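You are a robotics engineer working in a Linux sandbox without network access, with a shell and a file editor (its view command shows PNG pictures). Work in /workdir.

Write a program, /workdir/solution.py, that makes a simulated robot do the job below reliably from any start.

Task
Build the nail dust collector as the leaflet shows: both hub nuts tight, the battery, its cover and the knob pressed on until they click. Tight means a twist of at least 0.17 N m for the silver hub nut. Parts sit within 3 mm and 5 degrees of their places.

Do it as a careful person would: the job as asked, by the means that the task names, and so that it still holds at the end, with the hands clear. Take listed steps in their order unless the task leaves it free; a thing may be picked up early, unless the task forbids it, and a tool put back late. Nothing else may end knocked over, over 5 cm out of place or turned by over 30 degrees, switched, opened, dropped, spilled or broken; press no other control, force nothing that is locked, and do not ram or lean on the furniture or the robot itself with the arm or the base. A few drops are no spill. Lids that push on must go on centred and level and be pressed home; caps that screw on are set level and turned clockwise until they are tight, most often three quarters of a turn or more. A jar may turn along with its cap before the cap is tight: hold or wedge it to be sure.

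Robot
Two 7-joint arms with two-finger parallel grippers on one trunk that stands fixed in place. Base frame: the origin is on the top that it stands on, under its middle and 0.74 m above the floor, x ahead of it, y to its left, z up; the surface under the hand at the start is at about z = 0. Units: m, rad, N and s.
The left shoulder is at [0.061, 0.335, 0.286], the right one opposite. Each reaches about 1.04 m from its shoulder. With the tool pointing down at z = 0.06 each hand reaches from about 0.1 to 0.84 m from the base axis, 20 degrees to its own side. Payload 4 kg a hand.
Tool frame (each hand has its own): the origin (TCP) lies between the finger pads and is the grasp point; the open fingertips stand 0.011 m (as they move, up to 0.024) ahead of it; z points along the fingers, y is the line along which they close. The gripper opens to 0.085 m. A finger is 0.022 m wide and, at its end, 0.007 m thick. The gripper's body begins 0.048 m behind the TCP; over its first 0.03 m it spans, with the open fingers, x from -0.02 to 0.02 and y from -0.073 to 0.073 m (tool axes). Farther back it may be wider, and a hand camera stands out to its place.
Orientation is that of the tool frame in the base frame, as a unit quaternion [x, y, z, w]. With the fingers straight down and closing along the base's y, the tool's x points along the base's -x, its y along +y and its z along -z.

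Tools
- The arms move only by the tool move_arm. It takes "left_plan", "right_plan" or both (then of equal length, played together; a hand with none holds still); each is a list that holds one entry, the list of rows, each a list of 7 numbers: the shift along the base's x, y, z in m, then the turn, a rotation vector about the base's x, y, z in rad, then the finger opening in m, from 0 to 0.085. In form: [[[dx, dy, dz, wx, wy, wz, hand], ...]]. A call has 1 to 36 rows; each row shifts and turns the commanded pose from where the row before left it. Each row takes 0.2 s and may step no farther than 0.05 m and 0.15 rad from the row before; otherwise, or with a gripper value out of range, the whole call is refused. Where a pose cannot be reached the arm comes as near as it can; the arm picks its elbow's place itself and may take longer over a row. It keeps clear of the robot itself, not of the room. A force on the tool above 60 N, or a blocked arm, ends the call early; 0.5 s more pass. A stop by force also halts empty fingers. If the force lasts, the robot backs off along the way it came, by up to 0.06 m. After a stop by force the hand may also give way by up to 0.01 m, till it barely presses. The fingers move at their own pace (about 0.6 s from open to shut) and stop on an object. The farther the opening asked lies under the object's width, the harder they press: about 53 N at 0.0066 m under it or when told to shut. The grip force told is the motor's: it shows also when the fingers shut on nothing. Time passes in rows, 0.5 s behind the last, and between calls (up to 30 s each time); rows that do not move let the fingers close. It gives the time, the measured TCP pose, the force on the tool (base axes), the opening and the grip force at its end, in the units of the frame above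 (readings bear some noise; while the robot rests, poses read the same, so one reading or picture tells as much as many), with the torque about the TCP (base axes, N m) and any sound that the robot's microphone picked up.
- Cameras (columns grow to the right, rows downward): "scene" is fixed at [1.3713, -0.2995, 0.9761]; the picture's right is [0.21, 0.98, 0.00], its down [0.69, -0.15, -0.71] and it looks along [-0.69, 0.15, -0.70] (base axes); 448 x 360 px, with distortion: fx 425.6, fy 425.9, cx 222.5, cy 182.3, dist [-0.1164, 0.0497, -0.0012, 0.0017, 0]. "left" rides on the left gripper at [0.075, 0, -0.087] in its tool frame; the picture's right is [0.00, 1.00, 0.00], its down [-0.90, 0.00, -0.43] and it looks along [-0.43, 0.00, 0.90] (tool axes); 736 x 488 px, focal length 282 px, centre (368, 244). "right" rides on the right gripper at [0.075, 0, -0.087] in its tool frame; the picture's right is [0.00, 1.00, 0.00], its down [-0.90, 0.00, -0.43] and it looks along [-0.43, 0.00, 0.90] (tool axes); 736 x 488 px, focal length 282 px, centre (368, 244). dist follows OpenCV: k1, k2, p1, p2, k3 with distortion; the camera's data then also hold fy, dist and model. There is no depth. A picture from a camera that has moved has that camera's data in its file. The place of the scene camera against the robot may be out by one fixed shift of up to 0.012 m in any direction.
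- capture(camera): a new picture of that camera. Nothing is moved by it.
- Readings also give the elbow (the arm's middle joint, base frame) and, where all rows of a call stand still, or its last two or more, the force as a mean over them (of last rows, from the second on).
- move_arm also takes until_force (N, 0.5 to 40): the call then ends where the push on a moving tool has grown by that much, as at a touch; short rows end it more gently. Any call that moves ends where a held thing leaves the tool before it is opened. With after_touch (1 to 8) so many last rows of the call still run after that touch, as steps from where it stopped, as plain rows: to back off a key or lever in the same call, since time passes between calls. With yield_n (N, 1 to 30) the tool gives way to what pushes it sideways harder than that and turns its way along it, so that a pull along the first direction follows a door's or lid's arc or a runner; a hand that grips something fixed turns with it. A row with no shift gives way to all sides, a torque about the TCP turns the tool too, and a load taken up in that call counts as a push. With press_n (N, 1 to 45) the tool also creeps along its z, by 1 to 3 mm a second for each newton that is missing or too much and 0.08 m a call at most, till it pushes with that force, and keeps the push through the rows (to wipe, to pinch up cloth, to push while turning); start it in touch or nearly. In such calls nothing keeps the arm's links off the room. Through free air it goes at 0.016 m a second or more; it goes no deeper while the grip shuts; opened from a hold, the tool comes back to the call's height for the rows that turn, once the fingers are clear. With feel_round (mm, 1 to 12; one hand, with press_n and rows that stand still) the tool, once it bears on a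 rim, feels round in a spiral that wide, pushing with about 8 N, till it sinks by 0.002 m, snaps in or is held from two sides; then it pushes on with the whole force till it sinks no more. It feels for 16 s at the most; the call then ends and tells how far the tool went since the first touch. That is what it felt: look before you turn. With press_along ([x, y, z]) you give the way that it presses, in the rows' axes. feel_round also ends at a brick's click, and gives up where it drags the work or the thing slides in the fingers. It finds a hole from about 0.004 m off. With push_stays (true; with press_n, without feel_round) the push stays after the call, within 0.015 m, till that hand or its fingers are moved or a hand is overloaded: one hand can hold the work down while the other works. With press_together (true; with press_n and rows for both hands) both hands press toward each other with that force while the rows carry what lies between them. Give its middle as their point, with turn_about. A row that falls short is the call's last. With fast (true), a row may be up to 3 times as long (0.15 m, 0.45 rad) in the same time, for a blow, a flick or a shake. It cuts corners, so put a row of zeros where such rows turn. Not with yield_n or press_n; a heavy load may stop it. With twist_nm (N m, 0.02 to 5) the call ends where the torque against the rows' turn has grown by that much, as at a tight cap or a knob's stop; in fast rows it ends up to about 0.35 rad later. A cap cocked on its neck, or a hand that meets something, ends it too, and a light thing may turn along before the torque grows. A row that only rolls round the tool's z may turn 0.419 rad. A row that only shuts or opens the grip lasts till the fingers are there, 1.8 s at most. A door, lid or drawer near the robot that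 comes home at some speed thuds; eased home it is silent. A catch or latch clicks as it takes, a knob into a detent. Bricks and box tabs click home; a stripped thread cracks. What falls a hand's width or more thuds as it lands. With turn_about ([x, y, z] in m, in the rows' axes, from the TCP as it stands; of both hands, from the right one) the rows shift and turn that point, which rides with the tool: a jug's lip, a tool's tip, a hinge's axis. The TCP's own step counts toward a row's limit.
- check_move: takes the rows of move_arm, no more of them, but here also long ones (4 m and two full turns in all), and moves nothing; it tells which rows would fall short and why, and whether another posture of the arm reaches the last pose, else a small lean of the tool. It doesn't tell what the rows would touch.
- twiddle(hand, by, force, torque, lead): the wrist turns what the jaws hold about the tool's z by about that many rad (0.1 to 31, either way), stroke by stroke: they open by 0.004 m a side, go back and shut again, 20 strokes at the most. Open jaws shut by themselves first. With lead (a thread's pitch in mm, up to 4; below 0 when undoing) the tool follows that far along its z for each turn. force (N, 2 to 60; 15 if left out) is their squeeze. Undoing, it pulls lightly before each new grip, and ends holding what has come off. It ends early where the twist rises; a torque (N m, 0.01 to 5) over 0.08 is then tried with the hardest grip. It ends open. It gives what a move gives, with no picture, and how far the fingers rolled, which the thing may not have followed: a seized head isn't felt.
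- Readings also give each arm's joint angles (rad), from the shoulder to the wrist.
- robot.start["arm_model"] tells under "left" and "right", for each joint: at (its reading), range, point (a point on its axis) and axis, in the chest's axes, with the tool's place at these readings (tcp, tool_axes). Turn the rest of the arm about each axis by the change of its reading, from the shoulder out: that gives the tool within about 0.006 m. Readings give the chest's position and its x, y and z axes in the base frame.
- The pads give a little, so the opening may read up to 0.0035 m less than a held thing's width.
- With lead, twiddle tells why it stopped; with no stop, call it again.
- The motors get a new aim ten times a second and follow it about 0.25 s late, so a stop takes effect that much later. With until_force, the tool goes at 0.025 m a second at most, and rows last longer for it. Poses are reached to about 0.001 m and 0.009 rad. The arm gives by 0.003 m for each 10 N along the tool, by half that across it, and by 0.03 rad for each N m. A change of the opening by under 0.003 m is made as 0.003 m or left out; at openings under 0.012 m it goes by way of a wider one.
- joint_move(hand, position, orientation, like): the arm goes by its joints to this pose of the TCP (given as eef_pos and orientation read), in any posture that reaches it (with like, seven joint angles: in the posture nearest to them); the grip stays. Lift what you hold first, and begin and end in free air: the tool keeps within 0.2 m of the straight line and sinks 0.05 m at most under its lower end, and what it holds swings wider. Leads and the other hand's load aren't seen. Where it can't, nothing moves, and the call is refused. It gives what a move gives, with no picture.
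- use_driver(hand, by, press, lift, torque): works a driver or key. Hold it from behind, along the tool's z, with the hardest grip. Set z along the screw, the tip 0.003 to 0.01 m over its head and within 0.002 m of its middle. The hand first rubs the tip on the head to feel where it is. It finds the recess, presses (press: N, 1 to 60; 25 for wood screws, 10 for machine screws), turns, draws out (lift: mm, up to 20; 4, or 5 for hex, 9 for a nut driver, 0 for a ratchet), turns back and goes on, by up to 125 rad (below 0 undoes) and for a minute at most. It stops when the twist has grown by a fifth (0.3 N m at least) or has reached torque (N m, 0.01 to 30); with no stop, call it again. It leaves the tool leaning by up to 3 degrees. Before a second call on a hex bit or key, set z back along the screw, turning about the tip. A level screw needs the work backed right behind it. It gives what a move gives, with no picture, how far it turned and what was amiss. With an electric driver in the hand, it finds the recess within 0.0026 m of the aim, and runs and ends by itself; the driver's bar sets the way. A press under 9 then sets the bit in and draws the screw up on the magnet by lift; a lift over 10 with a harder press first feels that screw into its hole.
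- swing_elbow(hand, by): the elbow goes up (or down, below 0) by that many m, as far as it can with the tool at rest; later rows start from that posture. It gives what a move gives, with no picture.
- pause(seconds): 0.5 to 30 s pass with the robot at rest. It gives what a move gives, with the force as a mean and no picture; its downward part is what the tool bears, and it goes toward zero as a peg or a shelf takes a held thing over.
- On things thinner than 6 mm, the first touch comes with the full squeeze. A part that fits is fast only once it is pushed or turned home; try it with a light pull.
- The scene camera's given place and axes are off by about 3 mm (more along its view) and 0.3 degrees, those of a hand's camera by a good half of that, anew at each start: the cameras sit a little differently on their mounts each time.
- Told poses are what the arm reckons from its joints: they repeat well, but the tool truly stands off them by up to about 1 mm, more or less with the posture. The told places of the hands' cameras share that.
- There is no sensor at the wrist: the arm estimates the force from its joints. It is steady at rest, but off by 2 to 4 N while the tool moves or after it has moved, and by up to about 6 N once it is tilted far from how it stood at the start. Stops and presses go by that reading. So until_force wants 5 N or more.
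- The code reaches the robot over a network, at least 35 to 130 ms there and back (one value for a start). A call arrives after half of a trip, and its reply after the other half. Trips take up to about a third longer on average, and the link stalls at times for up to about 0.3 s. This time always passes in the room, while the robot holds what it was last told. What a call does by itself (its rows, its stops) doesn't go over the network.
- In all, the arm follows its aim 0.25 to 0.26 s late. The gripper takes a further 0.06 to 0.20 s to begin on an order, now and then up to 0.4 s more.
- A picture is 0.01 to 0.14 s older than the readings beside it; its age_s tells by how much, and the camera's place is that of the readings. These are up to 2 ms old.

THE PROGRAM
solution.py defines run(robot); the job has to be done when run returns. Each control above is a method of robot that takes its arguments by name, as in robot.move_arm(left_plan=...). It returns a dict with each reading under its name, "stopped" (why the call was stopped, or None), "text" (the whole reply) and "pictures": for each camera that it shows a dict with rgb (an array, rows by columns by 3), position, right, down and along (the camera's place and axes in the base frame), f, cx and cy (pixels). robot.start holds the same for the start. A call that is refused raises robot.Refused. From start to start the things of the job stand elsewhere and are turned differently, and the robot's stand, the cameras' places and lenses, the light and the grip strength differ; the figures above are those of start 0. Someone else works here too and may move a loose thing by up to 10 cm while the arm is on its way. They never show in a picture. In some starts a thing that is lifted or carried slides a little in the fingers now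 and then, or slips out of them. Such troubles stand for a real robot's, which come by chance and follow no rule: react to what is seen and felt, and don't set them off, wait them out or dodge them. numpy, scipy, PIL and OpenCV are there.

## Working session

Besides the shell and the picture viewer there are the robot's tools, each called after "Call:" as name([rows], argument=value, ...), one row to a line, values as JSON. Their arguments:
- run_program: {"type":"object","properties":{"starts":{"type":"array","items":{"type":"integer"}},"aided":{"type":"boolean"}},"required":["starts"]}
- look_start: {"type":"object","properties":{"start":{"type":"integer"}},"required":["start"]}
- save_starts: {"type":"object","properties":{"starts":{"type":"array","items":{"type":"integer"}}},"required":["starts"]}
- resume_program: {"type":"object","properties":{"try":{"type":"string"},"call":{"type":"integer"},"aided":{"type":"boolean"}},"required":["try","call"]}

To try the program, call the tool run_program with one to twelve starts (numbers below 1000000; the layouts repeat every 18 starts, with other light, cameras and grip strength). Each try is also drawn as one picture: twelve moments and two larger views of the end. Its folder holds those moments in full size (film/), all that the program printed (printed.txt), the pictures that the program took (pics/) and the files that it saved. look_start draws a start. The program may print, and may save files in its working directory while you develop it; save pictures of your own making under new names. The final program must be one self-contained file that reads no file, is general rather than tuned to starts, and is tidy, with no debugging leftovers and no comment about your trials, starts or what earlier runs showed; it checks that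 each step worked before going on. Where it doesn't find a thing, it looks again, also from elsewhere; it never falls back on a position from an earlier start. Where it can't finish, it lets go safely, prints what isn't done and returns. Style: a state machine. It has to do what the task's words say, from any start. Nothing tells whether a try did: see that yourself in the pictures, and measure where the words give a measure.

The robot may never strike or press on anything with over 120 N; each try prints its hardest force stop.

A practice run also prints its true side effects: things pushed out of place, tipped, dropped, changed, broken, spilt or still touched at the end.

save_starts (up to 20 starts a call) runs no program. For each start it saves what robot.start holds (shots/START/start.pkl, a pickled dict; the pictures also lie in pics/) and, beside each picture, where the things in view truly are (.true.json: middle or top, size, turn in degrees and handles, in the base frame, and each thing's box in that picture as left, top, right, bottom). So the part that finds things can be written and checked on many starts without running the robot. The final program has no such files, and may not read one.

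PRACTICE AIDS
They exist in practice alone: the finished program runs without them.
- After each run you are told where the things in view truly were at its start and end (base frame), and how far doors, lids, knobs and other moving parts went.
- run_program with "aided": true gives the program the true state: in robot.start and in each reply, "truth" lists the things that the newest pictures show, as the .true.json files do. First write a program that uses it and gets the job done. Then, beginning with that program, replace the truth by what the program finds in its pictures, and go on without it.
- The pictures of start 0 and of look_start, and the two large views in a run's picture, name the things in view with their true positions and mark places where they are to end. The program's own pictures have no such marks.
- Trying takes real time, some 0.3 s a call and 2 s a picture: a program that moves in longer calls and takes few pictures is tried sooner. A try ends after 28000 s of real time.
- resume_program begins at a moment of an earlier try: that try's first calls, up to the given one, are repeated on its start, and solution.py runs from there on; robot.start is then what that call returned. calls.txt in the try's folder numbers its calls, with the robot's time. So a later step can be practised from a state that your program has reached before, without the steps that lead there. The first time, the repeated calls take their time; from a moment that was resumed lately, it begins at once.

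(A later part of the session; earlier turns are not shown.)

```bash
cd /workdir && cat src/vision.py src/search.py
```

```text
# ---------------------------------------------------------------- pictures

GAZE = turn((0, -13 * DEG, 0)) @ UP

# How well a model has to match a picture, from 0 to 1.
LIKELY = 0.45
SURE = 0.58
PLAIN = 0.7


def fingertip_lead(opening):
    """How far the fingertips stand ahead of the TCP; they swing on an arc."""
    return np.sqrt(0.0574 ** 2 - (opening / 2 - 0.006) ** 2) - 0.0334


def gripper_blocks(opening):
    tip, half = fingertip_lead(opening), opening / 2
    blocks = [(0, 0, 0.07, 0.07, 0.01, -0.12, -0.061)]
    for side in (-1, 1):
        blocks.append((0, side * (half + 0.0035), 0.022, 0.007, 0, tip - 0.04, tip - 0.001))
        blocks.append((0, side * (half + 0.012), 0.018, 0.012, 0, tip - 0.05, tip - 0.007))
        blocks.append((0, side * (half + 0.022), 0.036, 0.038, 0, -0.08, tip - 0.048))
        blocks.append((0, side * 0.05, 0.03, 0.04, 0, -0.1, tip - 0.064))
    return blocks


class View:
    """A hand camera's picture with the pose of the tool that took it."""

    def __init__(self, picture, tool, mount, opening):
        self.image = np.asarray(picture["rgb"], np.float32)
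        self.focal = float(picture["f"])
        self.centre = np.array([picture["cx"], picture["cy"]], float) - 0.5
        self.tool, self.mount, self.opening = tool, mount, opening

    @property
    def camera(self):
        return self.tool @ self.mount

    def project(self, points):
        local = apply(inverse(self.camera), points)
        return self.focal * local[:, :2] / np.maximum(local[:, 2:], 1e-3) + self.centre, local

    def middle(self, height):
        """The point at a height that the open part of the picture is centred on."""
        ray = self.tool[:3, :3] @ GAZE
        return self.camera[:3, 3] + ray * (height - self.camera[2, 3]) / min(ray[2], -0.3)

    def sample(self, pixels):
        pixels = np.asarray(pixels, np.float32)
        return cv2.remap(self.image, pixels[..., 0], pixels[..., 1], cv2.INTER_CUBIC,
                         borderMode=cv2.BORDER_REPLICATE)

    def sees(self, points, others=()):
        """Which points are in the frame and screened neither by the gripper nor by other things."""
        pixels, local = self.project(points)
        size = np.array(self.image.shape[1::-1])
        seen = (local[:, 2] > 0.02) & (pixels > 4).all(1) & (pixels < size - 5).all(1)
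        eye = self.camera[:3, 3]
        rays = (points - eye) / np.linalg.norm(points - eye, axis=1, keepdims=True)
        near = [(shape.blocks, pose) for shape, pose in others if np.linalg.norm(
            np.cross(rays, pose[:3, 3] - eye), axis=1).min(initial=1.0) < np.hypot(shape.radius, shape.top)]
        for blocks, pose in [(gripper_blocks(self.opening), self.tool)] + near:
            into = inverse(pose)
            seen[seen] = ~hidden(apply(into, points[seen]), apply(into, eye), blocks, 1.5 * MM)
        return seen


class EdgeSearch:
    """The picture's edges that lie across the outline of a shape at a supposed pose."""

    def __init__(self, view, shape, pose, others, reach):
        self.view = view
        points, tangents, weights = shape.edges(apply(inverse(pose), view.camera[:3, 3]))
        keep = view.sees(apply(pose, points), others)
        self.points, self.weights = points[keep], weights[keep]
        if len(self.points) == 0:
            return
        self.pixels, _ = view.project(apply(pose, self.points))
        along = view.project(apply(pose, self.points + 0.1 * MM * tangents[keep]))[0] - self.pixels
        along /= np.linalg.norm(along, axis=1, keepdims=True) + 1e-12
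        self.normals = along[:, ::-1] * (1, -1)
        offsets = np.arange(-np.ceil(reach) - 1, np.ceil(reach) + 1.25, 0.5)
        across = self.pixels[:, None] + offsets[None, :, None] * self.normals[:, None]
        profile = np.mean([view.sample(across + k * along[:, None]) for k in (-1.4, -0.7, 0, 0.7, 1.4)], 0)
        slope = np.sqrt(((profile[:, 2:] - profile[:, :-2]) ** 2).mean(2))
        before, here, after = slope[:, :-2], slope[:, 1:-1], slope[:, 2:]
        strongest = cv2.dilate(slope, np.ones((1, 11), np.uint8))[:, 1:-1]
        peak = (here > before) & (here >= after)
        self.offsets = offsets[2:-2] + 0.25 * peak * (after - before) / np.maximum(2 * here - before - after, 1e-6)
        self.strengths = peak * here ** 2 / (here ** 2 + 6.0 ** 2) * (here / (strongest + 1e-6)) ** 2

    def match(self, pose, spread):
        """Per outline point: the miss in pixels, its weight, and its change with a shift in camera axes."""
        pixels, local = self.view.project(apply(pose, self.points))
        misses = self.offsets - ((pixels - self.pixels) * self.normals).sum(1)[:, None]
        claims = self.strengths * np.exp(-0.5 * (misses / spread) ** 2)
        total = claims.sum(1)
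        miss = (claims * misses).sum(1) / (total + 1e-9)
        slope = np.c_[self.normals, -(self.normals * local[:, :2]).sum(1) / local[:, 2]]
        return miss, self.weights * total / (total + 0.2), slope * self.view.focal / local[:, 2:], local

    def support(self, pose):
        """The share of the visible outline that lies on an edge."""
        pixels, _ = self.view.project(apply(pose, self.points))
        misses = self.offsets - ((pixels - self.pixels) * self.normals).sum(1)[:, None]
        return (np.sqrt(self.strengths) * np.exp(-0.5 * (misses / 0.8) ** 2)).max(1) @ self.weights


RESTING = np.array([50 * MM, 50 * MM, 0.01 * MM, 0.01 * DEG, 0.01 * DEG, 30 * DEG])
SEATED = np.array([0.25 * MM, 0.25 * MM, 0.01 * MM, 0.01 * DEG, 0.01 * DEG, 0.5 * DEG])
LEANING = np.array([20 * MM, 20 * MM, 6 * MM, 8 * DEG, 8 * DEG, 20 * DEG])


def fit(views, shape, pose, slack=RESTING, others=(), reach=6.0, pivot=None, mount_slack=None):
    """Move a shape until its outlines lie on the edges of the views; gives the pose and its support.

    slack tells how readily the pose strays along and about the axes of a pivot fixed to the shape.
    With mount_slack, the camera's place on the gripper is fitted along with it and written into the views.
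    """
    pivot = frame(shape.height * UP) if pivot is None else pivot
    first_pose, first_mount, into_pivot = pose, views[0].mount, inverse(pivot)
    stiffness = np.r_[slack[:5], slack[5] if shape.period else 1e-7, mount_slack or [1e-7] * 6] ** -2.0
    for spread in np.geomspace(reach / 2, 0.6, 2 + int(reach // 2)):
        searches = [EdgeSearch(view, shape, pose, others, 2.5 * spread + 1) for view in views]
        searches = [search for search in searches if len(search.points) >= 8]
        if not searches:
            return pose, 0.0
        for _ in range(4):
            strayed = [inverse(first_pose @ pivot) @ pose @ pivot, inverse(first_mount) @ views[0].mount]
            strayed = np.concatenate([np.r_[s[:3, 3], rotvec_of(s[:3, :3])] for s in strayed])
            normal, pull = np.diag(stiffness), -stiffness * strayed
            for search in searches:
                miss, weight, slope, local = search.match(pose, spread)
                own = slope @ (search.view.camera[:3, :3].T @ (pose @ pivot)[:3, :3])
                rows = np.c_[own, np.cross(apply(into_pivot, search.points), own), -slope, -np.cross(local, slope)]
                weight = weight / (1.0 + spread ** 2)
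                normal += rows.T @ (rows * weight[:, None])
                pull += rows.T @ (weight * miss)
            step = np.linalg.solve(normal, pull)
            pose = pose @ pivot @ frame(step[:3], turn(step[3:6])) @ into_pivot
            if mount_slack:
                mount = views[0].mount @ frame(step[6:9], turn(step[9:]))
                for view in views:
                    view.mount = mount
    return pose, sum(s.support(pose) for s in searches) / sum(s.weights.sum() for s in searches) / shape.clarity


PADS = frame((0, 0, 15 * MM))


def fit_held(view, shape, last, reach=2):
    """Fit a part's pose in the tool's frame; it can slide along the pads and swing between them."""
    slack = np.array([0.5 * MM, 0.15 * MM, 0.7 * MM, 0.1 * DEG, 1.2 * DEG, 0.2 * DEG])
    pose, support = fit([view], shape, view.tool @ last, slack, reach=reach, pivot=inverse(last) @ PADS)
    return inverse(view.tool) @ pose, support


def find_held(view, shape, last):
    """A held part's pose and support; it counts as unmoved unless it fits clearly better elsewhere."""
    best = fit_held(view, shape, last)
    for swings in ((-8, -4, 0, 4, 8), (-30, -24, -18, -13, 13, 18, 24, 30)):
        slips = [PADS @ frame((x * MM, 0, z * MM), turn((0, swing * DEG, 0))) @ inverse(PADS) @ last
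                 for x in (-2.5, 0, 2.5) for z in (0, 2.5, 5, 7.5, 10) for swing in swings]
        tries = sorted((fit_held(view, shape, slip, 3.9) for slip in slips), key=lambda entry: -entry[1])
        moved = max((fit_held(view, shape, held) for held, _ in tries[:5]), key=lambda entry: entry[1])
        best = moved if moved[1] > best[1] + 0.04 else best
        if best[1] > SURE:
            break
    return best

# ---------------------------------------------------------------- finding things

FLOORS = (BOARD_TOP, BOARD_TOP + 26 * MM, 0.0)

# Bounds on log(red / green), log(blue / green) and brightness.
COLOURS = {
    "white": ((-0.14, 0.16), (-0.18, 0.10), (105, 256)),
    "silver": ((-0.16, 0.24), (-0.24, 0.14), (30, 256)),
    "steel": ((-0.14, 0.16), (-0.18, 0.12), (60, 256)),
    "black": ((-0.15, 0.16), (-0.14, 0.14), (10, 150)),
    "teal": ((-9.0, -0.17), (-0.20, 0.20), (25, 240)),
    "orange": ((0.08, 9.0), (-9.0, -0.28), (50, 256)),
    "pink": ((0.04, 0.65), (-0.28, 0.04), (50, 256)),
    "blue": ((-9.0, -0.09), (0.09, 9.0), (40, 256)),
    "maroon": ((0.25, 9.0), (-0.05, 0.5), (20, 190)),
}


def has_colour(rgb, name):
    rgb = np.maximum(rgb, 1.0)
    values = (np.log(rgb[..., 0] / rgb[..., 1]), np.log(rgb[..., 2] / rgb[..., 1]), rgb.mean(-1))
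    return np.all([(low < value) & (value < high) for value, (low, high) in zip(values, COLOURS[name])], 0)


def sight(view, shape, pose, others=()):
    return view.sees(apply(pose, shape.face), others).mean()


def rate(view, shape, pose, others=()):
    """From 0 to 1: how well the outlines, the colour and the mark of a part show at a pose."""
    face = apply(pose, shape.face)
    seen = view.sees(face, others)
    search = EdgeSearch(view, shape, pose, others, 2.5)
    if not seen.any() or len(search.points) < 8:
        return 0.0
    eye = apply(inverse(pose), view.camera[:3, 3])
    facing = eye[2] > 0.5 * np.linalg.norm(eye)
    rgb = view.sample(view.project(face[seen])[0][None])[0]
    brightness = rgb.mean(1)
    shade, matching = np.median(brightness), has_colour(rgb, shape.colour)
    if facing and shape.colour in ("black", "silver"):
        matching &= np.abs(brightness - np.roll(brightness, 1)) < 8 + 0.1 * shade
    rating = search.support(pose) / search.weights.sum() / shape.clarity
    rating *= min(1.0, matching.mean() / 0.7, seen.mean() / 0.5)
    if facing and shape.mark is not None and view.sees(apply(pose, shape.mark), others).all():
        contrast = np.abs(view.sample(view.project(apply(pose, shape.mark))[0][None])[0].mean(1) - shade)
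        rating *= np.clip(np.percentile(contrast, 75) / 25, 0.4, 1.0)
    return rating


def free_pixels(view, others, floor):
    """A mask of the picture without the gripper and without the known things that rise above a floor."""
    mask = np.ones(view.image.shape[:2], np.float32)
    solids = [(block, view.tool) for block in gripper_blocks(view.opening + 4 * MM)]
    solids += [(block, pose) for shape, pose in others for block in shape.solids if pose[2, 3] + block[6] > floor + MM]
    for (cx, cy, width, depth, radius, bottom, top), pose in solids:
        ring = [(cx + a * (width / 2 - radius * k), cy + b * (depth / 2 - radius * (1 - k)), z)
                for a in (-1, 1) for b in (-1, 1) for k in (0, 1) for z in (bottom, top)]
        pixels, local = view.project(apply(pose, ring))
        if local[:, 2].max() > 0.02:
            cv2.fillConvexPoly(mask, cv2.convexHull(np.clip(pixels, -5000, 5000).astype(np.int32)), 0)
    return cv2.erode(mask, np.ones((5, 5), np.uint8))


def stamp(points, values, size):
    image = np.zeros((size, size), np.float32)
    cells = np.rint(points + size // 2).astype(int)
    np.add.at(image, (cells[:, 1], cells[:, 0]), values / len(points))
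    return image


def candidates(view, shape, floor, span, others):
    """Rough upright poses on a floor, by matching outline and colour in a top view made of the picture."""
    height = floor + shape.height
    pixel = (view.camera[2, 3] - height) / view.focal
    step = shape.radius / (16 if shape.period else 10)
    fine = int(np.clip(round(step / pixel), 1, 3))
    cells = 2 * int((span + shape.radius) / step)
    ticks = (np.arange(cells * fine) - (fine - 1) / 2) / fine * step
    corner = view.middle(height)[:2] - cells / 2 * step
    xs, ys = np.meshgrid(corner[0] + ticks, corner[1] + ticks)
    pixels, local = view.project(np.c_[xs.ravel(), ys.ravel(), np.full(xs.size, height)])
    pixels[local[:, 2] < 0.02] = -1
    u, v = (np.clip(pixels[:, k], -9, 9999).reshape(xs.shape).astype(np.float32) for k in (0, 1))
    top = cv2.remap(cv2.GaussianBlur(view.image, (0, 0), max(0.3 * step / fine / pixel, 0.3)), u, v, cv2.INTER_LINEAR)
    valid = cv2.erode(cv2.remap(free_pixels(view, others, floor), u, v, cv2.INTER_NEAREST), np.ones((3, 3), np.uint8))

    gx, gy = (cv2.Sobel(top, -1, *order, scale=1 / 8) for order in ((1, 0), (0, 1)))
    scale = valid / ((gx * gx + gy * gy).mean(2) + 5.0 ** 2)
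    cos2, sin2, coloured = (
        cv2.GaussianBlur(cv2.resize(image, (cells, cells), interpolation=cv2.INTER_AREA), (0, 0), 0.6)
        for image in ((gy * gy - gx * gx).mean(2) * scale, -2 * (gx * gy).mean(2) * scale,
                      has_colour(top, shape.colour) * valid))

    flat = np.abs(shape.points[:, 2] - shape.height) < 2.5 * MM
    face = shape.face[np.abs(shape.face[:, 2] - shape.height) < 8 * MM]
    size = 2 * int(shape.radius / step) + 5
    best, best_yaw = np.zeros(cos2.shape, np.float32), np.zeros(cos2.shape)
    for yaw in np.arange(0, max(shape.period, 1e-3), 1.5 * step / shape.radius):
        spin = turn(yaw * UP)[:2, :2].T / step
        outline = shape.points[flat, :2] @ spin
        doubled = 2 * (np.arctan2(shape.tangents[flat, 1], shape.tangents[flat, 0]) + yaw)
        edge = sum(cv2.filter2D(image, -1, stamp(outline, values, size), borderType=cv2.BORDER_CONSTANT)
                   for image, values in ((cos2, np.cos(doubled)), (sin2, np.sin(doubled))))
        colour = cv2.filter2D(coloured, -1, stamp(face[:, :2] @ spin, 1.0, size), borderType=cv2.BORDER_CONSTANT)
        score = edge * (0.1 + colour)
        best_yaw[score > best] = yaw
        best = np.maximum(best, score)

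    least = max(0.4 * best.max(), 0.04)
    for _ in range(8):
        row, column = np.unravel_index(best.argmax(), best.shape)
        if best[row, column] < least:
            break
        yield level(corner[0] + column * step, corner[1] + row * step, floor, best_yaw[row, column])
        cv2.circle(best, (int(column), int(row)), size // 5, 0, -1)


def confirm(views, shape, pose, others):
    """The ratings of a pose in the views that have it in sight."""
    ratings = []
    for view in views:
        if sight(view, shape, pose, others) > 0.6:
            fitted = fit([view], shape, pose, others=others, reach=3)[0]
            ratings.append(rate(view, shape, fitted, others) if gap_between(fitted, pose) < 3.5 * MM else 0.0)
    return ratings


def detect(views, shape, floor, span, others=()):
    """Rated poses of a shape that stands on a floor and is none of the other things, the best first."""
    found = []
    for view in views:
        for rough in candidates(view, shape, floor, span, others):
            for yaw in np.arange(4) * np.pi / 2 if shape.period > np.pi else [0]:
                pose = rough @ level(0, 0, 0, yaw)
                reach = np.clip(view.focal * shape.radius / 12 / np.linalg.norm(view.camera[:3, 3] - pose[:3, 3]), 4, 12)
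                pose = fit([view], shape, pose, others=others, reach=reach)[0]
                rating = rate(view, shape, pose, others)
                if rating > 0.35 and not overlaps(shape, pose, others):
                    seconds = confirm([other for other in views if other is not view], shape, pose, others)
                    found.append((np.mean([rating, *seconds]) * (1.0 if seconds else 0.9), pose))
    return sorted(found, key=lambda entry: -entry[0])


def pin_down(views, shape, rough, others):
    """The rating and pose of a part that close views show; it may lean, as over the board's edge."""
    def best(starts, slack):
        poses = [fit(views, shape, start, slack, others, reach=10)[0] for start in starts]
        ratings = [confirm(views, shape, pose, others) for pose in poses]
        return max(((sum(r) / max(len(r), 2), pose) for r, pose in zip(ratings, poses)), key=lambda entry: entry[0])

    middle, lean = frame(shape.height * UP), min(5 * MM / shape.radius, 15 * DEG)
    tilts = [frame(axes=turn((lean * np.cos(way), lean * np.sin(way), 0))) for way in np.arange(6) * np.pi / 3]
    upright = best([at_height(rough, floor) for floor in FLOORS], RESTING)
    leaning = best([rough @ middle @ tilt @ inverse(middle) for tilt in [frame()] + tilts], LEANING)
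    return leaning if leaning[0] > upright[0] + 0.06 else upright


def overlaps(shape, pose, others):
    points = shape.footprint[::3] * np.array([0.8, 0.4, 0.0])[:, None, None]
    return clearance(apply(pose, points.reshape(-1, 3) + 3 * MM * UP), others) < 0
```

```bash
cd /workdir && cat src/arm.py src/plan.py
```

```text
# ---------------------------------------------------------------- the arm

OPEN = 85 * MM
WRIST = 0.31
STILL = np.zeros(6)
FLIP = np.diag([1.0, -1.0, -1.0])
MOUNT = frame((0.075, 0, -0.0875), turn((0, -25.48 * DEG, 0)) @ turn(90 * DEG * UP))


def tool_pose(position, heading, lean=0.0):
    """The tool pointing down with its camera towards the heading, leaning about its closing axis."""
    return frame(position, turn(heading * UP) @ FLIP @ turn((0, lean, 0)))


def heading_and_lean(tool):
    axis = np.cross(-UP, tool[:3, 2])
    size = np.linalg.norm(axis)
    tilt = axis / max(size, 1e-9) * np.arctan2(size, -tool[2, 2])
    upright = turn(-tilt) @ tool[:3, :3]
    return np.arctan2(upright[1, 0], upright[0, 0]), upright.T @ tilt


class Arm:
    """One arm with its gripper and camera."""

    def __init__(self, robot, side):
        self.robot, self.side = robot, side
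        self.sense = 1 if side == "right" else -1
        first_joint = robot.start["arm_model"][side]["point"][0]
        self.shoulder = np.multiply(first_joint, (1, 1, 0)) + robot.start["chest position"]
        self.opening, self.mount, self.sounds = OPEN, MOUNT, ""
        self.read(robot.start)

    def read(self, reply):
        axes = Rotation.from_quat(reply[self.side + "_orientation"]).as_matrix()
        self.tool = frame(reply[self.side + "_eef_pos"], axes)
        self.force = np.array(reply[self.side + "_force"])
        self.width = reply[self.side + "_gripper_width"]
        self.joints = reply[self.side + "_joint angles"]
        self.sounds += str(reply.get("heard") or "")
        return reply

    def view_of(self, reply):
        return View(reply["pictures"][self.side], self.tool, self.mount, self.width)

    def look(self):
        self.read(self.robot.pause(seconds=0.5))
        return self.view_of(self.robot.capture(camera=self.side))

    def wrist(self, tool):
        return tool[:3, 3] - WRIST * tool[:3, 2] - self.shoulder

    def reaches(self, tool, lift=0.0):
        wrist = self.wrist(tool)
        return np.linalg.norm(wrist) > 0.26 and np.linalg.norm(wrist + lift * UP) < 0.712

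    def bearing(self, tool):
        return np.arctan2(*self.wrist(tool)[1::-1])

    def roll(self, tool):
        """The last joint's turn: zero where the camera is on the side away from the shoulder."""
        return wrap(heading_and_lean(tool)[0] - self.bearing(tool))

    def upright(self, position):
        return tool_pose(position, self.bearing(tool_pose(position, 0)))

    def vantage(self, point, distance, roll):
        """A pose from which the camera sees a point; points far off or close by call for a lean."""
        bearing = self.bearing(tool_pose(point, 0))
        to_point = self.mount[:3, 3] + distance * GAZE
        for lean in np.array([0, 10, -10, 20, -20, 30, -30, 40]) * DEG:
            axes = turn(lean * np.array([np.sin(bearing), -np.cos(bearing), 0])) @ turn((bearing + roll) * UP) @ FLIP
            goal = frame(point - axes @ to_point, axes)
            if self.reaches(goal):
                return goal
        return None

    def play(self, steps, **options):
        """Run steps of shift and turn; tells whether they ran to their end."""
        rows = [[*map(float, step), float(self.opening)] for step in steps]
        for first in range(0, len(rows), 36):
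            plan = {self.side + "_plan": [rows[first:first + 36]]}
            if self.read(self.robot.move_arm(**plan, **options))["stopped"]:
                return False
        return True

    def way_to(self, goal, pace, via=()):
        """The poses on the way to a goal by way of some points, turning the way that the last joint has room for."""
        (heading, lean), (last_heading, last_lean) = heading_and_lean(self.tool), heading_and_lean(goal)
        sweep = wrap(last_heading - heading)
        roll = self.sense * self.joints[6] + sweep - wrap(self.bearing(goal) - self.bearing(self.tool))
        sweep -= 2 * np.pi * np.round(roll / (2 * np.pi))
        corners = np.array([self.tool[:3, 3], *via, goal[:3, 3]])
        marks = np.r_[0, np.cumsum(np.linalg.norm(np.diff(corners, axis=0), axis=1) + 1e-9)]
        count = int(1 + max(marks[-1] / pace, np.hypot(sweep, np.linalg.norm(last_lean - lean)) / 0.14))
        marks /= marks[-1]
        return [frame([np.interp(share, marks, values) for values in corners.T],
                      turn((heading + share * sweep) * UP) @ FLIP @ turn(lean + share * (last_lean - lean)))
                for share in np.union1d(np.linspace(0, 1, count + 1), marks)]

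    def steps_to(self, goal, pace, via=()):
        way = self.way_to(goal, pace, via)
        return [np.r_[b[:3, 3] - a[:3, 3], rotvec_of(b[:3, :3] @ a[:3, :3].T)] for a, b in zip(way, way[1:])]

    def move(self, goal, pace=0.04, via=(), **options):
        return self.play(self.steps_to(goal, pace, via), **options)

    def slide(self, shift, pace=0.02, **options):
        count = int(1 + np.linalg.norm(shift) / pace)
        return self.play([np.r_[np.divide(shift, count), 0, 0, 0]] * count, **options)

    def settle(self, goal, tolerance):
        """Close in on a pose in small steps, against the friction of the joints."""
        for gain in (1.0, 0.7, 0.6, 0.5):
            shift, twist = goal[:3, 3] - self.tool[:3, 3], rotvec_of(goal[:3, :3] @ self.tool[:3, :3].T)
            if np.linalg.norm(shift * (1, 1, 0.5)) < tolerance and np.linalg.norm(twist) < 20 * tolerance:
                break
            if not self.play([gain * step for step in self.steps_to(goal, 0.01)] + [STILL] * 2):
                return False
        return True

    def lower(self, goal, force, pace=0.005, beyond=0.0):
        """Go down to a pose, or beyond it, until something resists; tells how far above it that was."""
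        for _ in range(4):
            before = self.tool[2, 3]
            self.move(shifted(goal, -beyond * UP), pace, until_force=force)
            if min(self.tool[2, 3] - goal[2, 3], before - self.tool[2, 3]) < 1.5 * MM:
                break
        return self.tool[2, 3] - goal[2, 3]

    def grip(self, opening):
        self.opening = float(np.clip(opening, 0, OPEN))
        self.play([STILL] * 2)

    def take_posture(self, goal):
        """Go to a pose with the elbow up and the joints near the middle of their ranges."""
        like = [self.sense * self.bearing(goal), 0.5, 0.0, 1.3, 0.0, 1.3, self.sense * self.roll(goal)]
        self.read(self.robot.joint_move(
            hand=self.side, position=goal[:3, 3].tolist(),
            orientation=Rotation.from_matrix(goal[:3, :3]).as_quat().tolist(), like=[float(q) for q in like]))

# ---------------------------------------------------------------- choosing grasps and ways

HOVER = 12 * MM
CAMERA_BLOCK = (0.06, 0, 0.08, 0.06, 0, -0.13, -0.068)


def gripper_points(opening):
    points = []
    for cx, cy, width, depth, _, back, front in gripper_blocks(opening) + [CAMERA_BLOCK]:
        spans = ((cx - width / 2, cx + width / 2), (cy - depth / 2, cy + depth / 2))
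        xs, ys = np.meshgrid(*(np.linspace(a, b, 2 + int((b - a) / 0.008)) for a, b in spans))
        points += [np.c_[xs.ravel(), ys.ravel(), np.full(xs.size, z)] for z in (front, (front + back) / 2)]
    return np.vstack(points)


def offsets(points, obstacles):
    """For each block of the obstacles: how far the points near it lie beside it and above it."""
    for shape, pose in obstacles:
        local = apply(inverse(pose), points)
        local = local[np.hypot(local[:, 0], local[:, 1]) < shape.radius + 0.02]
        for block in shape.solids if len(local) else ():
            yield rounded_distance(local[:, 0], local[:, 1], block), local[:, 2] - block[6]


def clearance(points, obstacles):
    """The least distance from points, and all above them, to things that stand on the board."""
    return min((np.maximum(aside, above).min() for aside, above in offsets(points, obstacles)), default=1.0)


def headroom(points, obstacles, margin=15 * MM):
    """How high points pass over the board and over the things that lie within a margin of them."""
    return min([points[:, 2].min() - BOARD_TOP]
               + [above[aside < margin].min(initial=1.0) for aside, above in offsets(points, obstacles)])


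def spares_leaflet(points, board):
    """The leaflet leans back on a stand behind the board."""
    _, back, height = apply(inverse(board), points).T
    return (back < 0.115 + 0.5 * height).all()


def strain(arm, tool, opening, obstacles):
    """The cost of working at a tool pose; infinite where the arm or the fingers have no room."""
    roll, points = abs(arm.roll(tool)), apply(tool, gripper_points(opening))
    if roll > 2.2 or not arm.reaches(tool, lift=0.07) or points[:, 2].min() < 1 * MM:
        return np.inf
    room = clearance(points, obstacles)
    folded = max(0, 0.29 - np.linalg.norm(arm.wrist(tool))) / 0.015
    cramped = max(0, 8 * MM - room) / (4 * MM)
    return 0.1 * roll ** 2 + folded ** 2 + cramped ** 2 + 10 * abs(tool[2, 1]) if room > 1 * MM else np.inf


def elbow_room(shape, pose, board, obstacles):
    """How much free board there is round a part that stands at a pose, up to 20 mm."""
    outline = apply(pose, shape.footprint[::3])
    inside = -rounded_distance(*apply(inverse(board), outline).T[:2], BOARD).max()
    return -1.0 if overlaps(shape, pose, obstacles) else min(inside, clearance(outline, obstacles), 20 * MM)


def spots(board, spacing):
    return [board @ level(x, y, 0) for x in np.arange(-0.3, 0.31, spacing) for y in np.arange(-0.19, 0.1, spacing)]


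def free_places(arm, shape, board, obstacles):
    """Level poses, turned every way, at the handiest spot of the board that has room for a part."""
    def merit(pose):
        return elbow_room(shape, pose, board, obstacles) - 0.05 * abs(gap_between(pose, frame(arm.shoulder)) - 0.48)

    spot = max(spots(board, 0.02), key=merit)
    places = [spot @ level(0, 0, 0, k * np.pi / 4) for k in range(8)]
    return [place for place in places if elbow_room(shape, place, board, obstacles) > 5 * MM]


def plan_carry(arm, shape, held, goal, board, obstacles):
    """The tool's height and the corners of a way that is low, short and as far as may be over free board."""
    points = np.vstack([gripper_points(arm.width), apply(held, shape.footprint)])
    goal, hang = at_height(goal, arm.tool[2, 3]), arm.tool[2, 3] - (arm.tool @ held)[2, 3]
    detours = [[at_height(spot, goal[2, 3])[:3, 3]] for spot in spots(board, 0.03)
               if gap_between(arm.tool, spot) + gap_between(spot, goal) < 1.4 * gap_between(arm.tool, goal)]
    ways = []
    for via in [[]] + detours:
        way = arm.way_to(goal, 0.015, via)
        height = HOVER - headroom(np.vstack([apply(at_height(pose, 0), points) for pose in way]), obstacles, 6 * MM)
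        if not via or all(arm.reaches(at_height(pose, height)) for pose in way):
            room = [elbow_room(shape, at_height(pose @ held, BOARD_TOP), board, obstacles) for pose in way[1:]]
            lengths = [gap_between(a, b) for a, b in zip(way, way[1:])]
            risk = (height - hang) * np.dot(lengths, np.interp(room, (0, 20 * MM), (4, 1)))
            ways.append((risk, height, [np.r_[corner[:2], height] for corner in via]))
    return min(ways, key=lambda entry: entry[0])[1:]


class Grasp:
    """The tool's pose on a part, with the width between the pads there.

    A makeshift grasp may lean steeply, and serves only to stand the part in a handier place.
    """

    def __init__(self, grip, spin, lean, makeshift):
        x, y, tip, heading, width, cost = grip
        axes = tool_pose((0, 0, 0), heading * DEG, lean)[:3, :3]
        self.width, self.makeshift = width * MM, makeshift
        tips = np.array([x, y, tip + 11 * abs(np.sin(lean))]) * MM
        self.tool = level(0, 0, 0, spin) @ frame(tips - fingertip_lead(self.width) * axes[:, 2], axes)
        self.cost = cost + abs(lean) / (8 * DEG) + 20 * makeshift
        self.ajar = min(self.width + 12 * MM, OPEN)


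def plan_grasp(arm, shape, pose, ends, obstacles, makeshift=False):
    """The grasp that best suits both the part's pose and one of those that it may end in, or None."""
    spins = np.arange(0, 2 * np.pi - 1e-6, shape.period or 15 * DEG)
    leans = np.arange(-48, 49, 4) if makeshift else np.arange(-24, 25, 4)
    grasps = [Grasp((x, y, tip, heading + half, width, cost), spin, lean * DEG, makeshift)
              for x, y, tip, heading, width, cost in shape.grips
              for half in ((0, 180) if x or y else (0,)) for spin in spins for lean in leans]
    best, best_cost = None, np.inf
    for grasp in sorted(grasps, key=lambda grasp: grasp.cost):
        cost = grasp.cost
        for places in ([pose], ends):
            if cost < best_cost:
                cost += min((strain(arm, place @ grasp.tool, grasp.ajar, obstacles) for place in places), default=np.inf)
        if cost < best_cost:
            best, best_cost = grasp, cost
    return best
```

```bash
cd /workdir && cat src/job.py
```

```text
# ---------------------------------------------------------------- the job

SAFE_HEIGHT = 0.40
NUT_TORQUE = 0.3
VISITS = 16
ROUND_THE_BASE = [(-0.22, -0.06, 0), (0.0, -0.14, 0), (0.23, -0.06, 0)]
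FARTHER_OUT = [(-0.36, -0.06, 0), (-0.16, -0.26, 0), (0.16, -0.26, 0), (0.38, -0.06, 0), (0.0, 0.0, 0)]


class Stuck(Exception):
    """The job can't go on."""


class Job:
    """A state machine: each state is a method that returns the next one.

    Things are pairs of a shape and its pose. A held part's pose is kept in the tool's frame.
    """

    def __init__(self, robot):
        self.robot = robot
        self.arms = [Arm(robot, side) for side in ("left", "right")]
        self.first_views = [arm.view_of(robot.start) for arm in self.arms]
        self.arm = self.board = self.base = self.part = self.grasp = self.held = self.bias = self.last_seen = None
        self.assembly, self.loose = BASE, []
        self.done, self.visits = 0, Counter()

    def run(self, state):
        while state:
            self.visits[state.__name__] += 1
            try:
                if self.visits[state.__name__] > VISITS:
                    raise Stuck(f"too many tries to {state.__name__.replace('_', ' ')}")
                state = state()
            except (Stuck, self.robot.Refused) as trouble:
                return self.give_up(trouble)

    @property
    def step(self):
        return STEPS[self.done]

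    def things(self, but=None):
        return [(self.assembly, self.base)] + [thing for thing in self.loose if thing is not but]

    def forget(self, part):
        self.loose = [thing for thing in self.loose if thing is not part]
        self.last_seen = part[1][:3, 3]

    # ------------------------------------------------------------ getting about

    def travel(self, goal):
        """Take the empty hand to a pose, passing over everything."""
        arm = self.arm
        height = max(pose[2, 3] + shape.top for shape, pose in self.things()) + 0.045
        if arm.tool[2, 3] < height - 2 * MM:
            arm.move(at_height(arm.tool, height), 0.015)
        if arm.move(at_height(goal, max(height, goal[2, 3]))) and goal[2, 3] < height:
            arm.lower(goal, 8)

    def haul(self, goal):
        """Take the held part to above a pose of the tool; tells whether it is still held."""
        arm = self.arm
        height, via = plan_carry(arm, self.step.shape, self.held, goal, self.board, self.things())
        if arm.tool[2, 3] > height - 2 * MM or arm.move(at_height(arm.tool, height), 0.015):
            arm.move(at_height(goal, max(height, goal[2, 3])), 0.025, via)
        return self.is_holding()

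    def has_room(self, tool):
        points = apply(tool, gripper_points(OPEN))
        return headroom(points, self.things()) > 0.015 and spares_leaflet(points, self.board)

    def look_at(self, point, distance, rolls):
        """Views of a point from a distance, or from farther off where things stand in the way."""
        views = []
        for roll in rolls:
            for goal in (self.arm.vantage(point, distance + more, roll) for more in (0, 0.03, 0.06, 0.09, 0.12)):
                if goal is not None and self.has_room(goal):
                    self.travel(goal)
                    views.append(self.arm.look())
                    break
        return views

    def rise(self, arm):
        """Lift a hand over everything on the table, drawing it in where the arm is stretched."""
        arm.slide(max(0.0, 0.25 - arm.tool[2, 3]) * UP)
        outward = (arm.tool[:3, 3] - arm.shoulder) * (1, 1, 0)
        outward *= np.clip(np.linalg.norm(outward), 0.3, 0.5) / np.linalg.norm(outward)
        arm.move(frame(arm.shoulder * (1, 1, 0) + outward + SAFE_HEIGHT * UP, arm.tool[:3, :3]))

    # ------------------------------------------------------------ finding the base and the parts

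    def sweep(self):
        yield self.first_views
        for arm in self.arms:
            self.rise(arm)
        for reach, side in ((0.45, 0.15), (0.6, 0.3), (0.3, 0.35)):
            for arm in self.arms:
                arm.take_posture(arm.upright((reach, -side * arm.sense, SAFE_HEIGHT)))
            yield [arm.look() for arm in self.arms]

    def find_base(self):
        for views in self.sweep():
            found = [entry for view in views for entry in detect([view], BASE, BOARD_TOP, 0.45)]
            rating, self.base = max(found, key=lambda entry: entry[0], default=(0, None))
            if rating > LIKELY:
                return self.take_position
        raise Stuck("the base is nowhere to be seen")

    def take_position(self):
        """The arm nearer to the base does the work; the other one keeps out of its way."""
        self.first_views = []
        self.arm, idle = sorted(self.arms, key=lambda arm: np.linalg.norm(self.base[:3, 3] - arm.shoulder))
        for arm in (idle, self.arm):
            self.rise(arm)
        idle.take_posture(idle.upright((0.33, -0.5 * idle.sense, SAFE_HEIGHT)))
        self.arm.take_posture(self.arm.upright(self.base[:3, 3] * (1, 1, 0) + 0.33 * UP))
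        return self.calibrate

    def calibrate(self):
        """Look at the base from all round, which gives both its pose and the camera's place on the hand."""
        views = [self.arm.look()]
        found = detect(views, BASE, BOARD_TOP, 0.2)
        if not found:
            return self.find_base
        self.base = self.board = found[0][1]
        for distance, roll in ((0.22, 1.7), (0.16, 0.6), (0.22, -0.6), (0.16, -1.7)):
            views += self.look_at(apply(self.base, BASE.top * UP), distance, [roll])
        turns = [fit(views, BASE, self.base @ level(0, 0, 0, k * np.pi / 2), reach=10) for k in range(4)]
        self.base, _ = fit(views, BASE, max(turns, key=lambda entry: entry[1])[0], reach=10,
                           mount_slack=[0.4 * MM] * 3 + [0.04 * DEG] * 3)
        ratings = confirm(views, BASE, self.base, ())
        if len(ratings) < 3 or min(ratings) < LIKELY or np.mean(ratings) < SURE:
            return self.find_base
        self.arm.mount, self.board = views[0].mount, self.base
        return self.survey

    def track_base(self, view, load):
        """Follow the base, which may creep or be moved; tells whether it was seen."""
        pose, support = fit([view], self.assembly, self.base, others=self.loose + [load], reach=4)
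        if support < SURE:
            support, pose = next(iter(detect([view], self.assembly, BOARD_TOP, 0.2)), (0, None))
        if support >= SURE:
            self.base = pose
        return support >= SURE

    def missing(self):
        return Counter(step.shape for step in STEPS[self.done:]) - Counter(shape for shape, _ in self.loose)

    def recheck(self, views):
        """Drop the parts that the views show to be gone from their places; tells whether all are there."""
        gone = [part for part in self.loose if max(confirm(views, *part, self.things(but=part)), default=1) < 0.4]
        for part in gone:
            self.forget(part)
        return not gone

    def is_wanted(self, shape, pose):
        """The leaflet stands behind the board, and its drawings look much like the parts."""
        behind = (inverse(self.board) @ pose)[1, 3] > 0.16
        afloat = headroom(apply(pose, shape.footprint), self.things(), 5 * MM) > 6 * MM
        return shape in self.missing() and not (behind or afloat or overlaps(shape, pose, self.things()))

    def take_stock(self, views):
        """Add the missing parts that the views show, the large ones first since they hide the small.

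        What isn't plain to see gets a close look, and so do strays, which may have come to rest anywhere.
        """
        strays, doubts = len(self.missing()) < 4, []
        for shape in sorted(self.missing(), key=lambda shape: -shape.radius * shape.top):
            found = [entry for floor in (FLOORS if strays else [BOARD_TOP])
                     for entry in detect(views, shape, floor, 0.2, self.things())]
            for rating, pose in sorted(found, key=lambda entry: -entry[0]):
                if rating > PLAIN and not strays and self.is_wanted(shape, pose):
                    self.loose.append((shape, pose))
                else:
                    doubts.append((rating, shape, pose))
        examined = []
        for _, shape, pose in sorted(doubts, key=lambda entry: -entry[0]):
            again = any(shape is other and gap_between(pose, place) < 10 * MM for other, place in examined)
            if self.is_wanted(shape, pose) and not again and len(examined) < 5:
                examined.append((shape, pose))
                close = self.look_at(apply(pose, shape.height * UP), 0.2, (1.3, 0, -1.3))
                rating, pose = pin_down(close, shape, pose, self.things())
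                if rating > SURE and self.is_wanted(shape, pose):
                    self.loose.append((shape, pose))

    def survey(self):
        """Look for the missing parts: where one was last seen, then round the base, then farther out."""
        self.arm.opening = OPEN
        rounds = [apply(self.board, ROUND_THE_BASE), apply(self.board, FARTHER_OUT)]
        if self.last_seen is not None:
            rounds.insert(0, [self.last_seen * (1, 1, 0)])
        roll = 0.5 + 0.3 * (self.visits["survey"] % 3)
        for points in rounds:
            views = [view for point in points for view in self.look_at(point, 0.29, (roll, -roll))]
            self.recheck(views)
            self.take_stock(views)
            if not self.missing():
                break
        if all(shape is not self.step.shape for shape, _ in self.loose):
            raise Stuck(f"the {self.step.shape.name} is nowhere to be seen")
        return self.approach

    # ------------------------------------------------------------ fetching a part

    def plan(self, part):
        (shape, pose), others = part, self.things(but=part)
        return (plan_grasp(self.arm, shape, pose, [self.step.place(self.base, pose, self.step.stop)], others)
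                or plan_grasp(self.arm, shape, pose, free_places(self.arm, shape, self.board, others), others, True))

    def hover(self, pose):
        return pose @ self.grasp.tool @ frame(-0.06 * UP)

    def approach(self):
        """Hover over the next part and see exactly where it lies."""
        arm, shape = self.arm, self.step.shape
        plans = [(part, self.plan(part)) for part in self.loose if part[0] is shape]
        plans = [(part, grasp) for part, grasp in plans if grasp]
        if not plans:
            if shape in self.missing():
                return self.survey
            raise Stuck(f"there is no way to grasp the {shape.name}")
        part, self.grasp = min(plans, key=lambda plan: plan[1].cost + 5 * gap_between(plan[0][1], self.base))
        arm.opening = self.grasp.ajar
        self.travel(self.hover(part[1]))
        view = arm.look()
        self.forget(part)
        pose = fit([view], *part, others=self.things(), reach=6)[0]
        rating = rate(view, shape, pose, self.things())
        for rival, place in detect([view], shape, BOARD_TOP, 0.12, self.things())[:1]:
            if rival > max(rating, LIKELY):
                self.last_seen = place[:3, 3]
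                return self.survey
        if rating < LIKELY:
            return self.survey
        self.part = (shape, pose)
        self.loose.append(self.part)
        if self.visits["approach"] < 4 and not self.recheck([view]):
            return self.survey
        return self.pick if is_near(pose, part[1], 5 * MM, 5 * DEG) else self.approach

    def pick(self):
        """Grip the part, and see how it sits in the fingers while it still rests on the board."""
        arm, (shape, pose) = self.arm, self.part
        goal = pose @ self.grasp.tool
        arm.move(self.hover(pose))
        if arm.lower(goal, 8) < 2.5 * MM:
            arm.settle(goal, 0.8 * MM)
            arm.grip(self.grasp.width - 7 * MM)
            view, others = arm.look(), self.things(but=self.part)
            resting, support = fit([view], shape, pose, others=others, reach=4)
            if self.is_holding() and support > LIKELY and gap_between(resting, pose) < 4 * MM:
                self.forget(self.part)
                self.held = inverse(view.tool) @ resting
                self.bias = inverse(fit_held(view, shape, self.held)[0]) @ self.held
                return self.set_down if self.grasp.makeshift else self.carry
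            arm.grip(self.grasp.ajar)
        arm.move(self.hover(pose), 0.02)
        return self.approach

    def is_holding(self):
        return abs(self.arm.width - self.grasp.width) < 2.5 * MM

    def track_held(self, view):
        """Follow the part in the fingers; tells whether it was seen there."""
        held, support = find_held(view, self.step.shape, self.held @ inverse(self.bias))
        if support > LIKELY:
            self.held = held @ self.bias
        return support > LIKELY

    def tool_at(self, height):
        """The tool's pose that holds the part level over its seat."""
        return self.step.place(self.base, self.arm.tool @ self.held, height) @ inverse(self.held)

    def carry(self):
        return self.align if self.haul(self.tool_at(self.step.entry + HOVER)) else self.recover

    def recover(self):
        """The part has left the fingers; over its seat it may have dropped right in."""
        print(f"the {self.step.shape.name} slipped out")
        over_seat = gap_between(self.tool_at(0), self.arm.tool) < 15 * MM
        self.last_seen, self.held = self.arm.tool[:3, 3], None
        self.arm.slide(0.05 * UP)
        return self.inspect if over_seat else self.survey

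    def set_down(self):
        """Stand the part on a free place of the board."""
        arm = self.arm
        places = free_places(arm, self.step.shape, self.board, self.things()) or [self.part[1]]
        goal = min((place @ inverse(self.held) for place in places),
                   key=lambda goal: strain(arm, goal, self.grasp.ajar, self.things()))
        if not self.haul(shifted(goal, HOVER * UP)):
            return self.recover
        arm.lower(goal, 8, 0.003, beyond=2 * MM)
        self.last_seen = arm.tool[:3, 3]
        self.let_go()
        return self.survey

    def let_go(self):
        self.held = None
        self.arm.grip(self.grasp.ajar)
        self.arm.slide(0.04 * UP)

    # ------------------------------------------------------------ fitting a part

    def align(self):
        """See the part and its seat in one picture, and bring the one over the other."""
        arm = self.arm
        view = arm.look()
        if not self.is_holding():
            return self.recover
        if not self.track_held(view):
            return self.set_down
        if not self.track_base(view, (self.step.shape, view.tool @ self.held)):
            arm.move(at_height(arm.tool, min(arm.tool[2, 3] + 0.05, 0.25)))
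            return self.align
        goal = self.tool_at(self.step.entry + HOVER)
        if gap_between(goal, arm.tool) > 10 * MM:
            return self.carry
        if is_near(goal, arm.tool, 8 * MM, 2 * DEG):
            return self.insert
        arm.move(at_height(goal, max(goal[2, 3], arm.tool[2, 3])), 0.01)
        arm.lower(goal, 8)
        return self.align

    def insert(self):
        arm, step = self.arm, self.step
        arm.settle(self.tool_at(step.entry + 2.5 * MM), 0.35 * MM)
        goal = at_height(arm.tool, self.tool_at(step.stop)[2, 3])
        engaged = min(5 * MM, 0.55 * (step.entry - step.stop))
        short = arm.lower(goal, step.push, 0.002, beyond=0 if step.finish == "sink" else 6 * MM)
        if short > engaged and self.visits["insert"] > 1 and self.is_holding():
            arm.play([STILL] * 5, press_n=10, feel_round=min(self.visits["insert"], 4), press_along=[0, 0, -1])
            short = arm.lower(goal, step.push, 0.002)
        if not self.is_holding():
            return self.recover
        if short > engaged:
            arm.move(at_height(arm.tool, self.tool_at(step.entry + HOVER)[2, 3]), 0.01)
            return self.align if self.visits["insert"] % 3 else self.set_down
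        self.let_go()
        return self.inspect

    def rate_seated(self, view):
        step, ratings = self.step, []
        self.track_base(view, (step.shape, step.place(self.base, self.part[1], step.stop)))
        for height in (step.stop, step.seat[2]) if step.finish else [step.seat[2]]:
            seat = step.place(self.base, self.part[1], height)
            pose = fit([view], step.shape, seat, SEATED, self.things(), reach=3)[0]
            ratings.append(rate(view, step.shape, pose, self.things()) * is_near(pose, seat, 3 * MM, 5 * DEG))
        return max(ratings)

    def inspect(self):
        """See that the part has gone onto its seat, from several sides unless that is plain at once."""
        step, self.arm.opening, ratings = self.step, OPEN, []
        self.last_seen = apply(self.base, step.seat + step.shape.height * UP)
        for roll in (0, 1.3, -1.3):
            if not ratings or ratings[0] < PLAIN:
                ratings += map(self.rate_seated, self.look_at(self.last_seen, 0.19, [roll]))
        if sum(ratings) <= LIKELY * len(ratings):
            return self.survey
        return {"screw": self.screw, "click": self.press, "sink": self.press, None: self.tick_off}[step.finish]

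    def over_seat(self, height, gap=0.0):
        """Bring the fingertips to a gap above a height over the seat; gives the pose without the gap."""
        arm = self.arm
        goal = arm.upright(apply(self.base, np.r_[self.step.seat[:2], height + fingertip_lead(arm.opening)]))
        arm.move(at_height(goal, max(arm.tool[2, 3], goal[2, 3] + gap)), 0.01)
        arm.lower(shifted(goal, gap * UP), 8)
        arm.settle(at_height(goal, arm.tool[2, 3]), 0.7 * MM)
        return goal

    def touch_top(self):
        """Feel with the shut fingertips how far the part stands above its home."""
        step = self.step
        self.arm.grip(0)
        goal = self.over_seat(step.seat[2] + step.shape.top, step.stop - step.seat[2] + 5 * MM)
        return self.arm.lower(goal, 6, 0.002, beyond=5 * MM)

    def press(self):
        """Push harder bit by bit, giving way sideways so that the base stays put, until the part clicks."""
        arm, clicks = self.arm, self.step.finish == "click"
        if self.touch_top() < -3.5 * MM:
            return self.inspect
        for _ in range(20):
            if (clicks and "snap" in arm.sounds) or arm.force[2] > (52 if clicks else 12):
                break
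            arm.play([np.r_[0.12 * MM * arm.force[:2], -2 * MM, 0, 0, 0], STILL, STILL])
        arm.slide((0.35 * MM * max(arm.force[2], 0) + 8 * MM) * UP, 0.01)
        home = self.touch_top() < 3 * MM
        arm.slide(0.03 * UP)
        if home and (not clicks or "snap" in arm.sounds):
            return self.tick_off
        return self.inspect if self.visits["press"] % 3 else self.survey

    def turn_nut(self, by):
        """Take the nut afresh and turn it; tells how far it went and whether it came up tight."""
        arm = self.arm
        arm.grip(self.grasp.ajar)
        self.over_seat(self.step.seat[2] + 2.5 * MM)
        reply = arm.read(self.robot.twiddle(hand=arm.side, by=by, force=15, torque=NUT_TORQUE, lead=int(np.sign(by))))
        return abs(reply["fingers rolled"]), "torque asked for" in str(reply["stopped"])

    def screw(self):
        """Run the nut down. It is tight when it resists the torque again at once, and stands at its home."""
        rolled, tight = self.turn_nut(13.0)
        if not tight or rolled > 0.45:
            return self.screw
        self.arm.slide(0.02 * UP)
        home = self.touch_top() < 2.5 * MM
        self.arm.slide(0.02 * UP)
        if home:
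            return self.tick_off
        self.turn_nut(-13.0)
        return self.screw

    def tick_off(self):
        step = self.step
        print(f"step {self.done + 1}: {step.shape.name} fitted")
        self.assembly = self.assembly.with_part(step.shape, step.seat, step.weight)
        self.done, self.visits, self.arm.sounds = self.done + 1, Counter(), ""
        return self.approach if self.done < len(STEPS) else self.withdraw

    # ------------------------------------------------------------ ending

    def withdraw(self):
        self.rise(self.arm)
        print("the dust collector is built")

    def give_up(self, trouble):
        print(f"stopped: {trouble}")
        print("not done:", ", ".join(step.shape.name for step in STEPS[self.done:]))
        if self.arm is None:
            return
        try:
            if self.held is not None:
                self.set_down()
            self.rise(self.arm)
        except self.robot.Refused as refusal:
            print(f"the hand couldn't be drawn back: {refusal}")


def run(robot):
    job = Job(robot)
    job.run(job.find_base)
```

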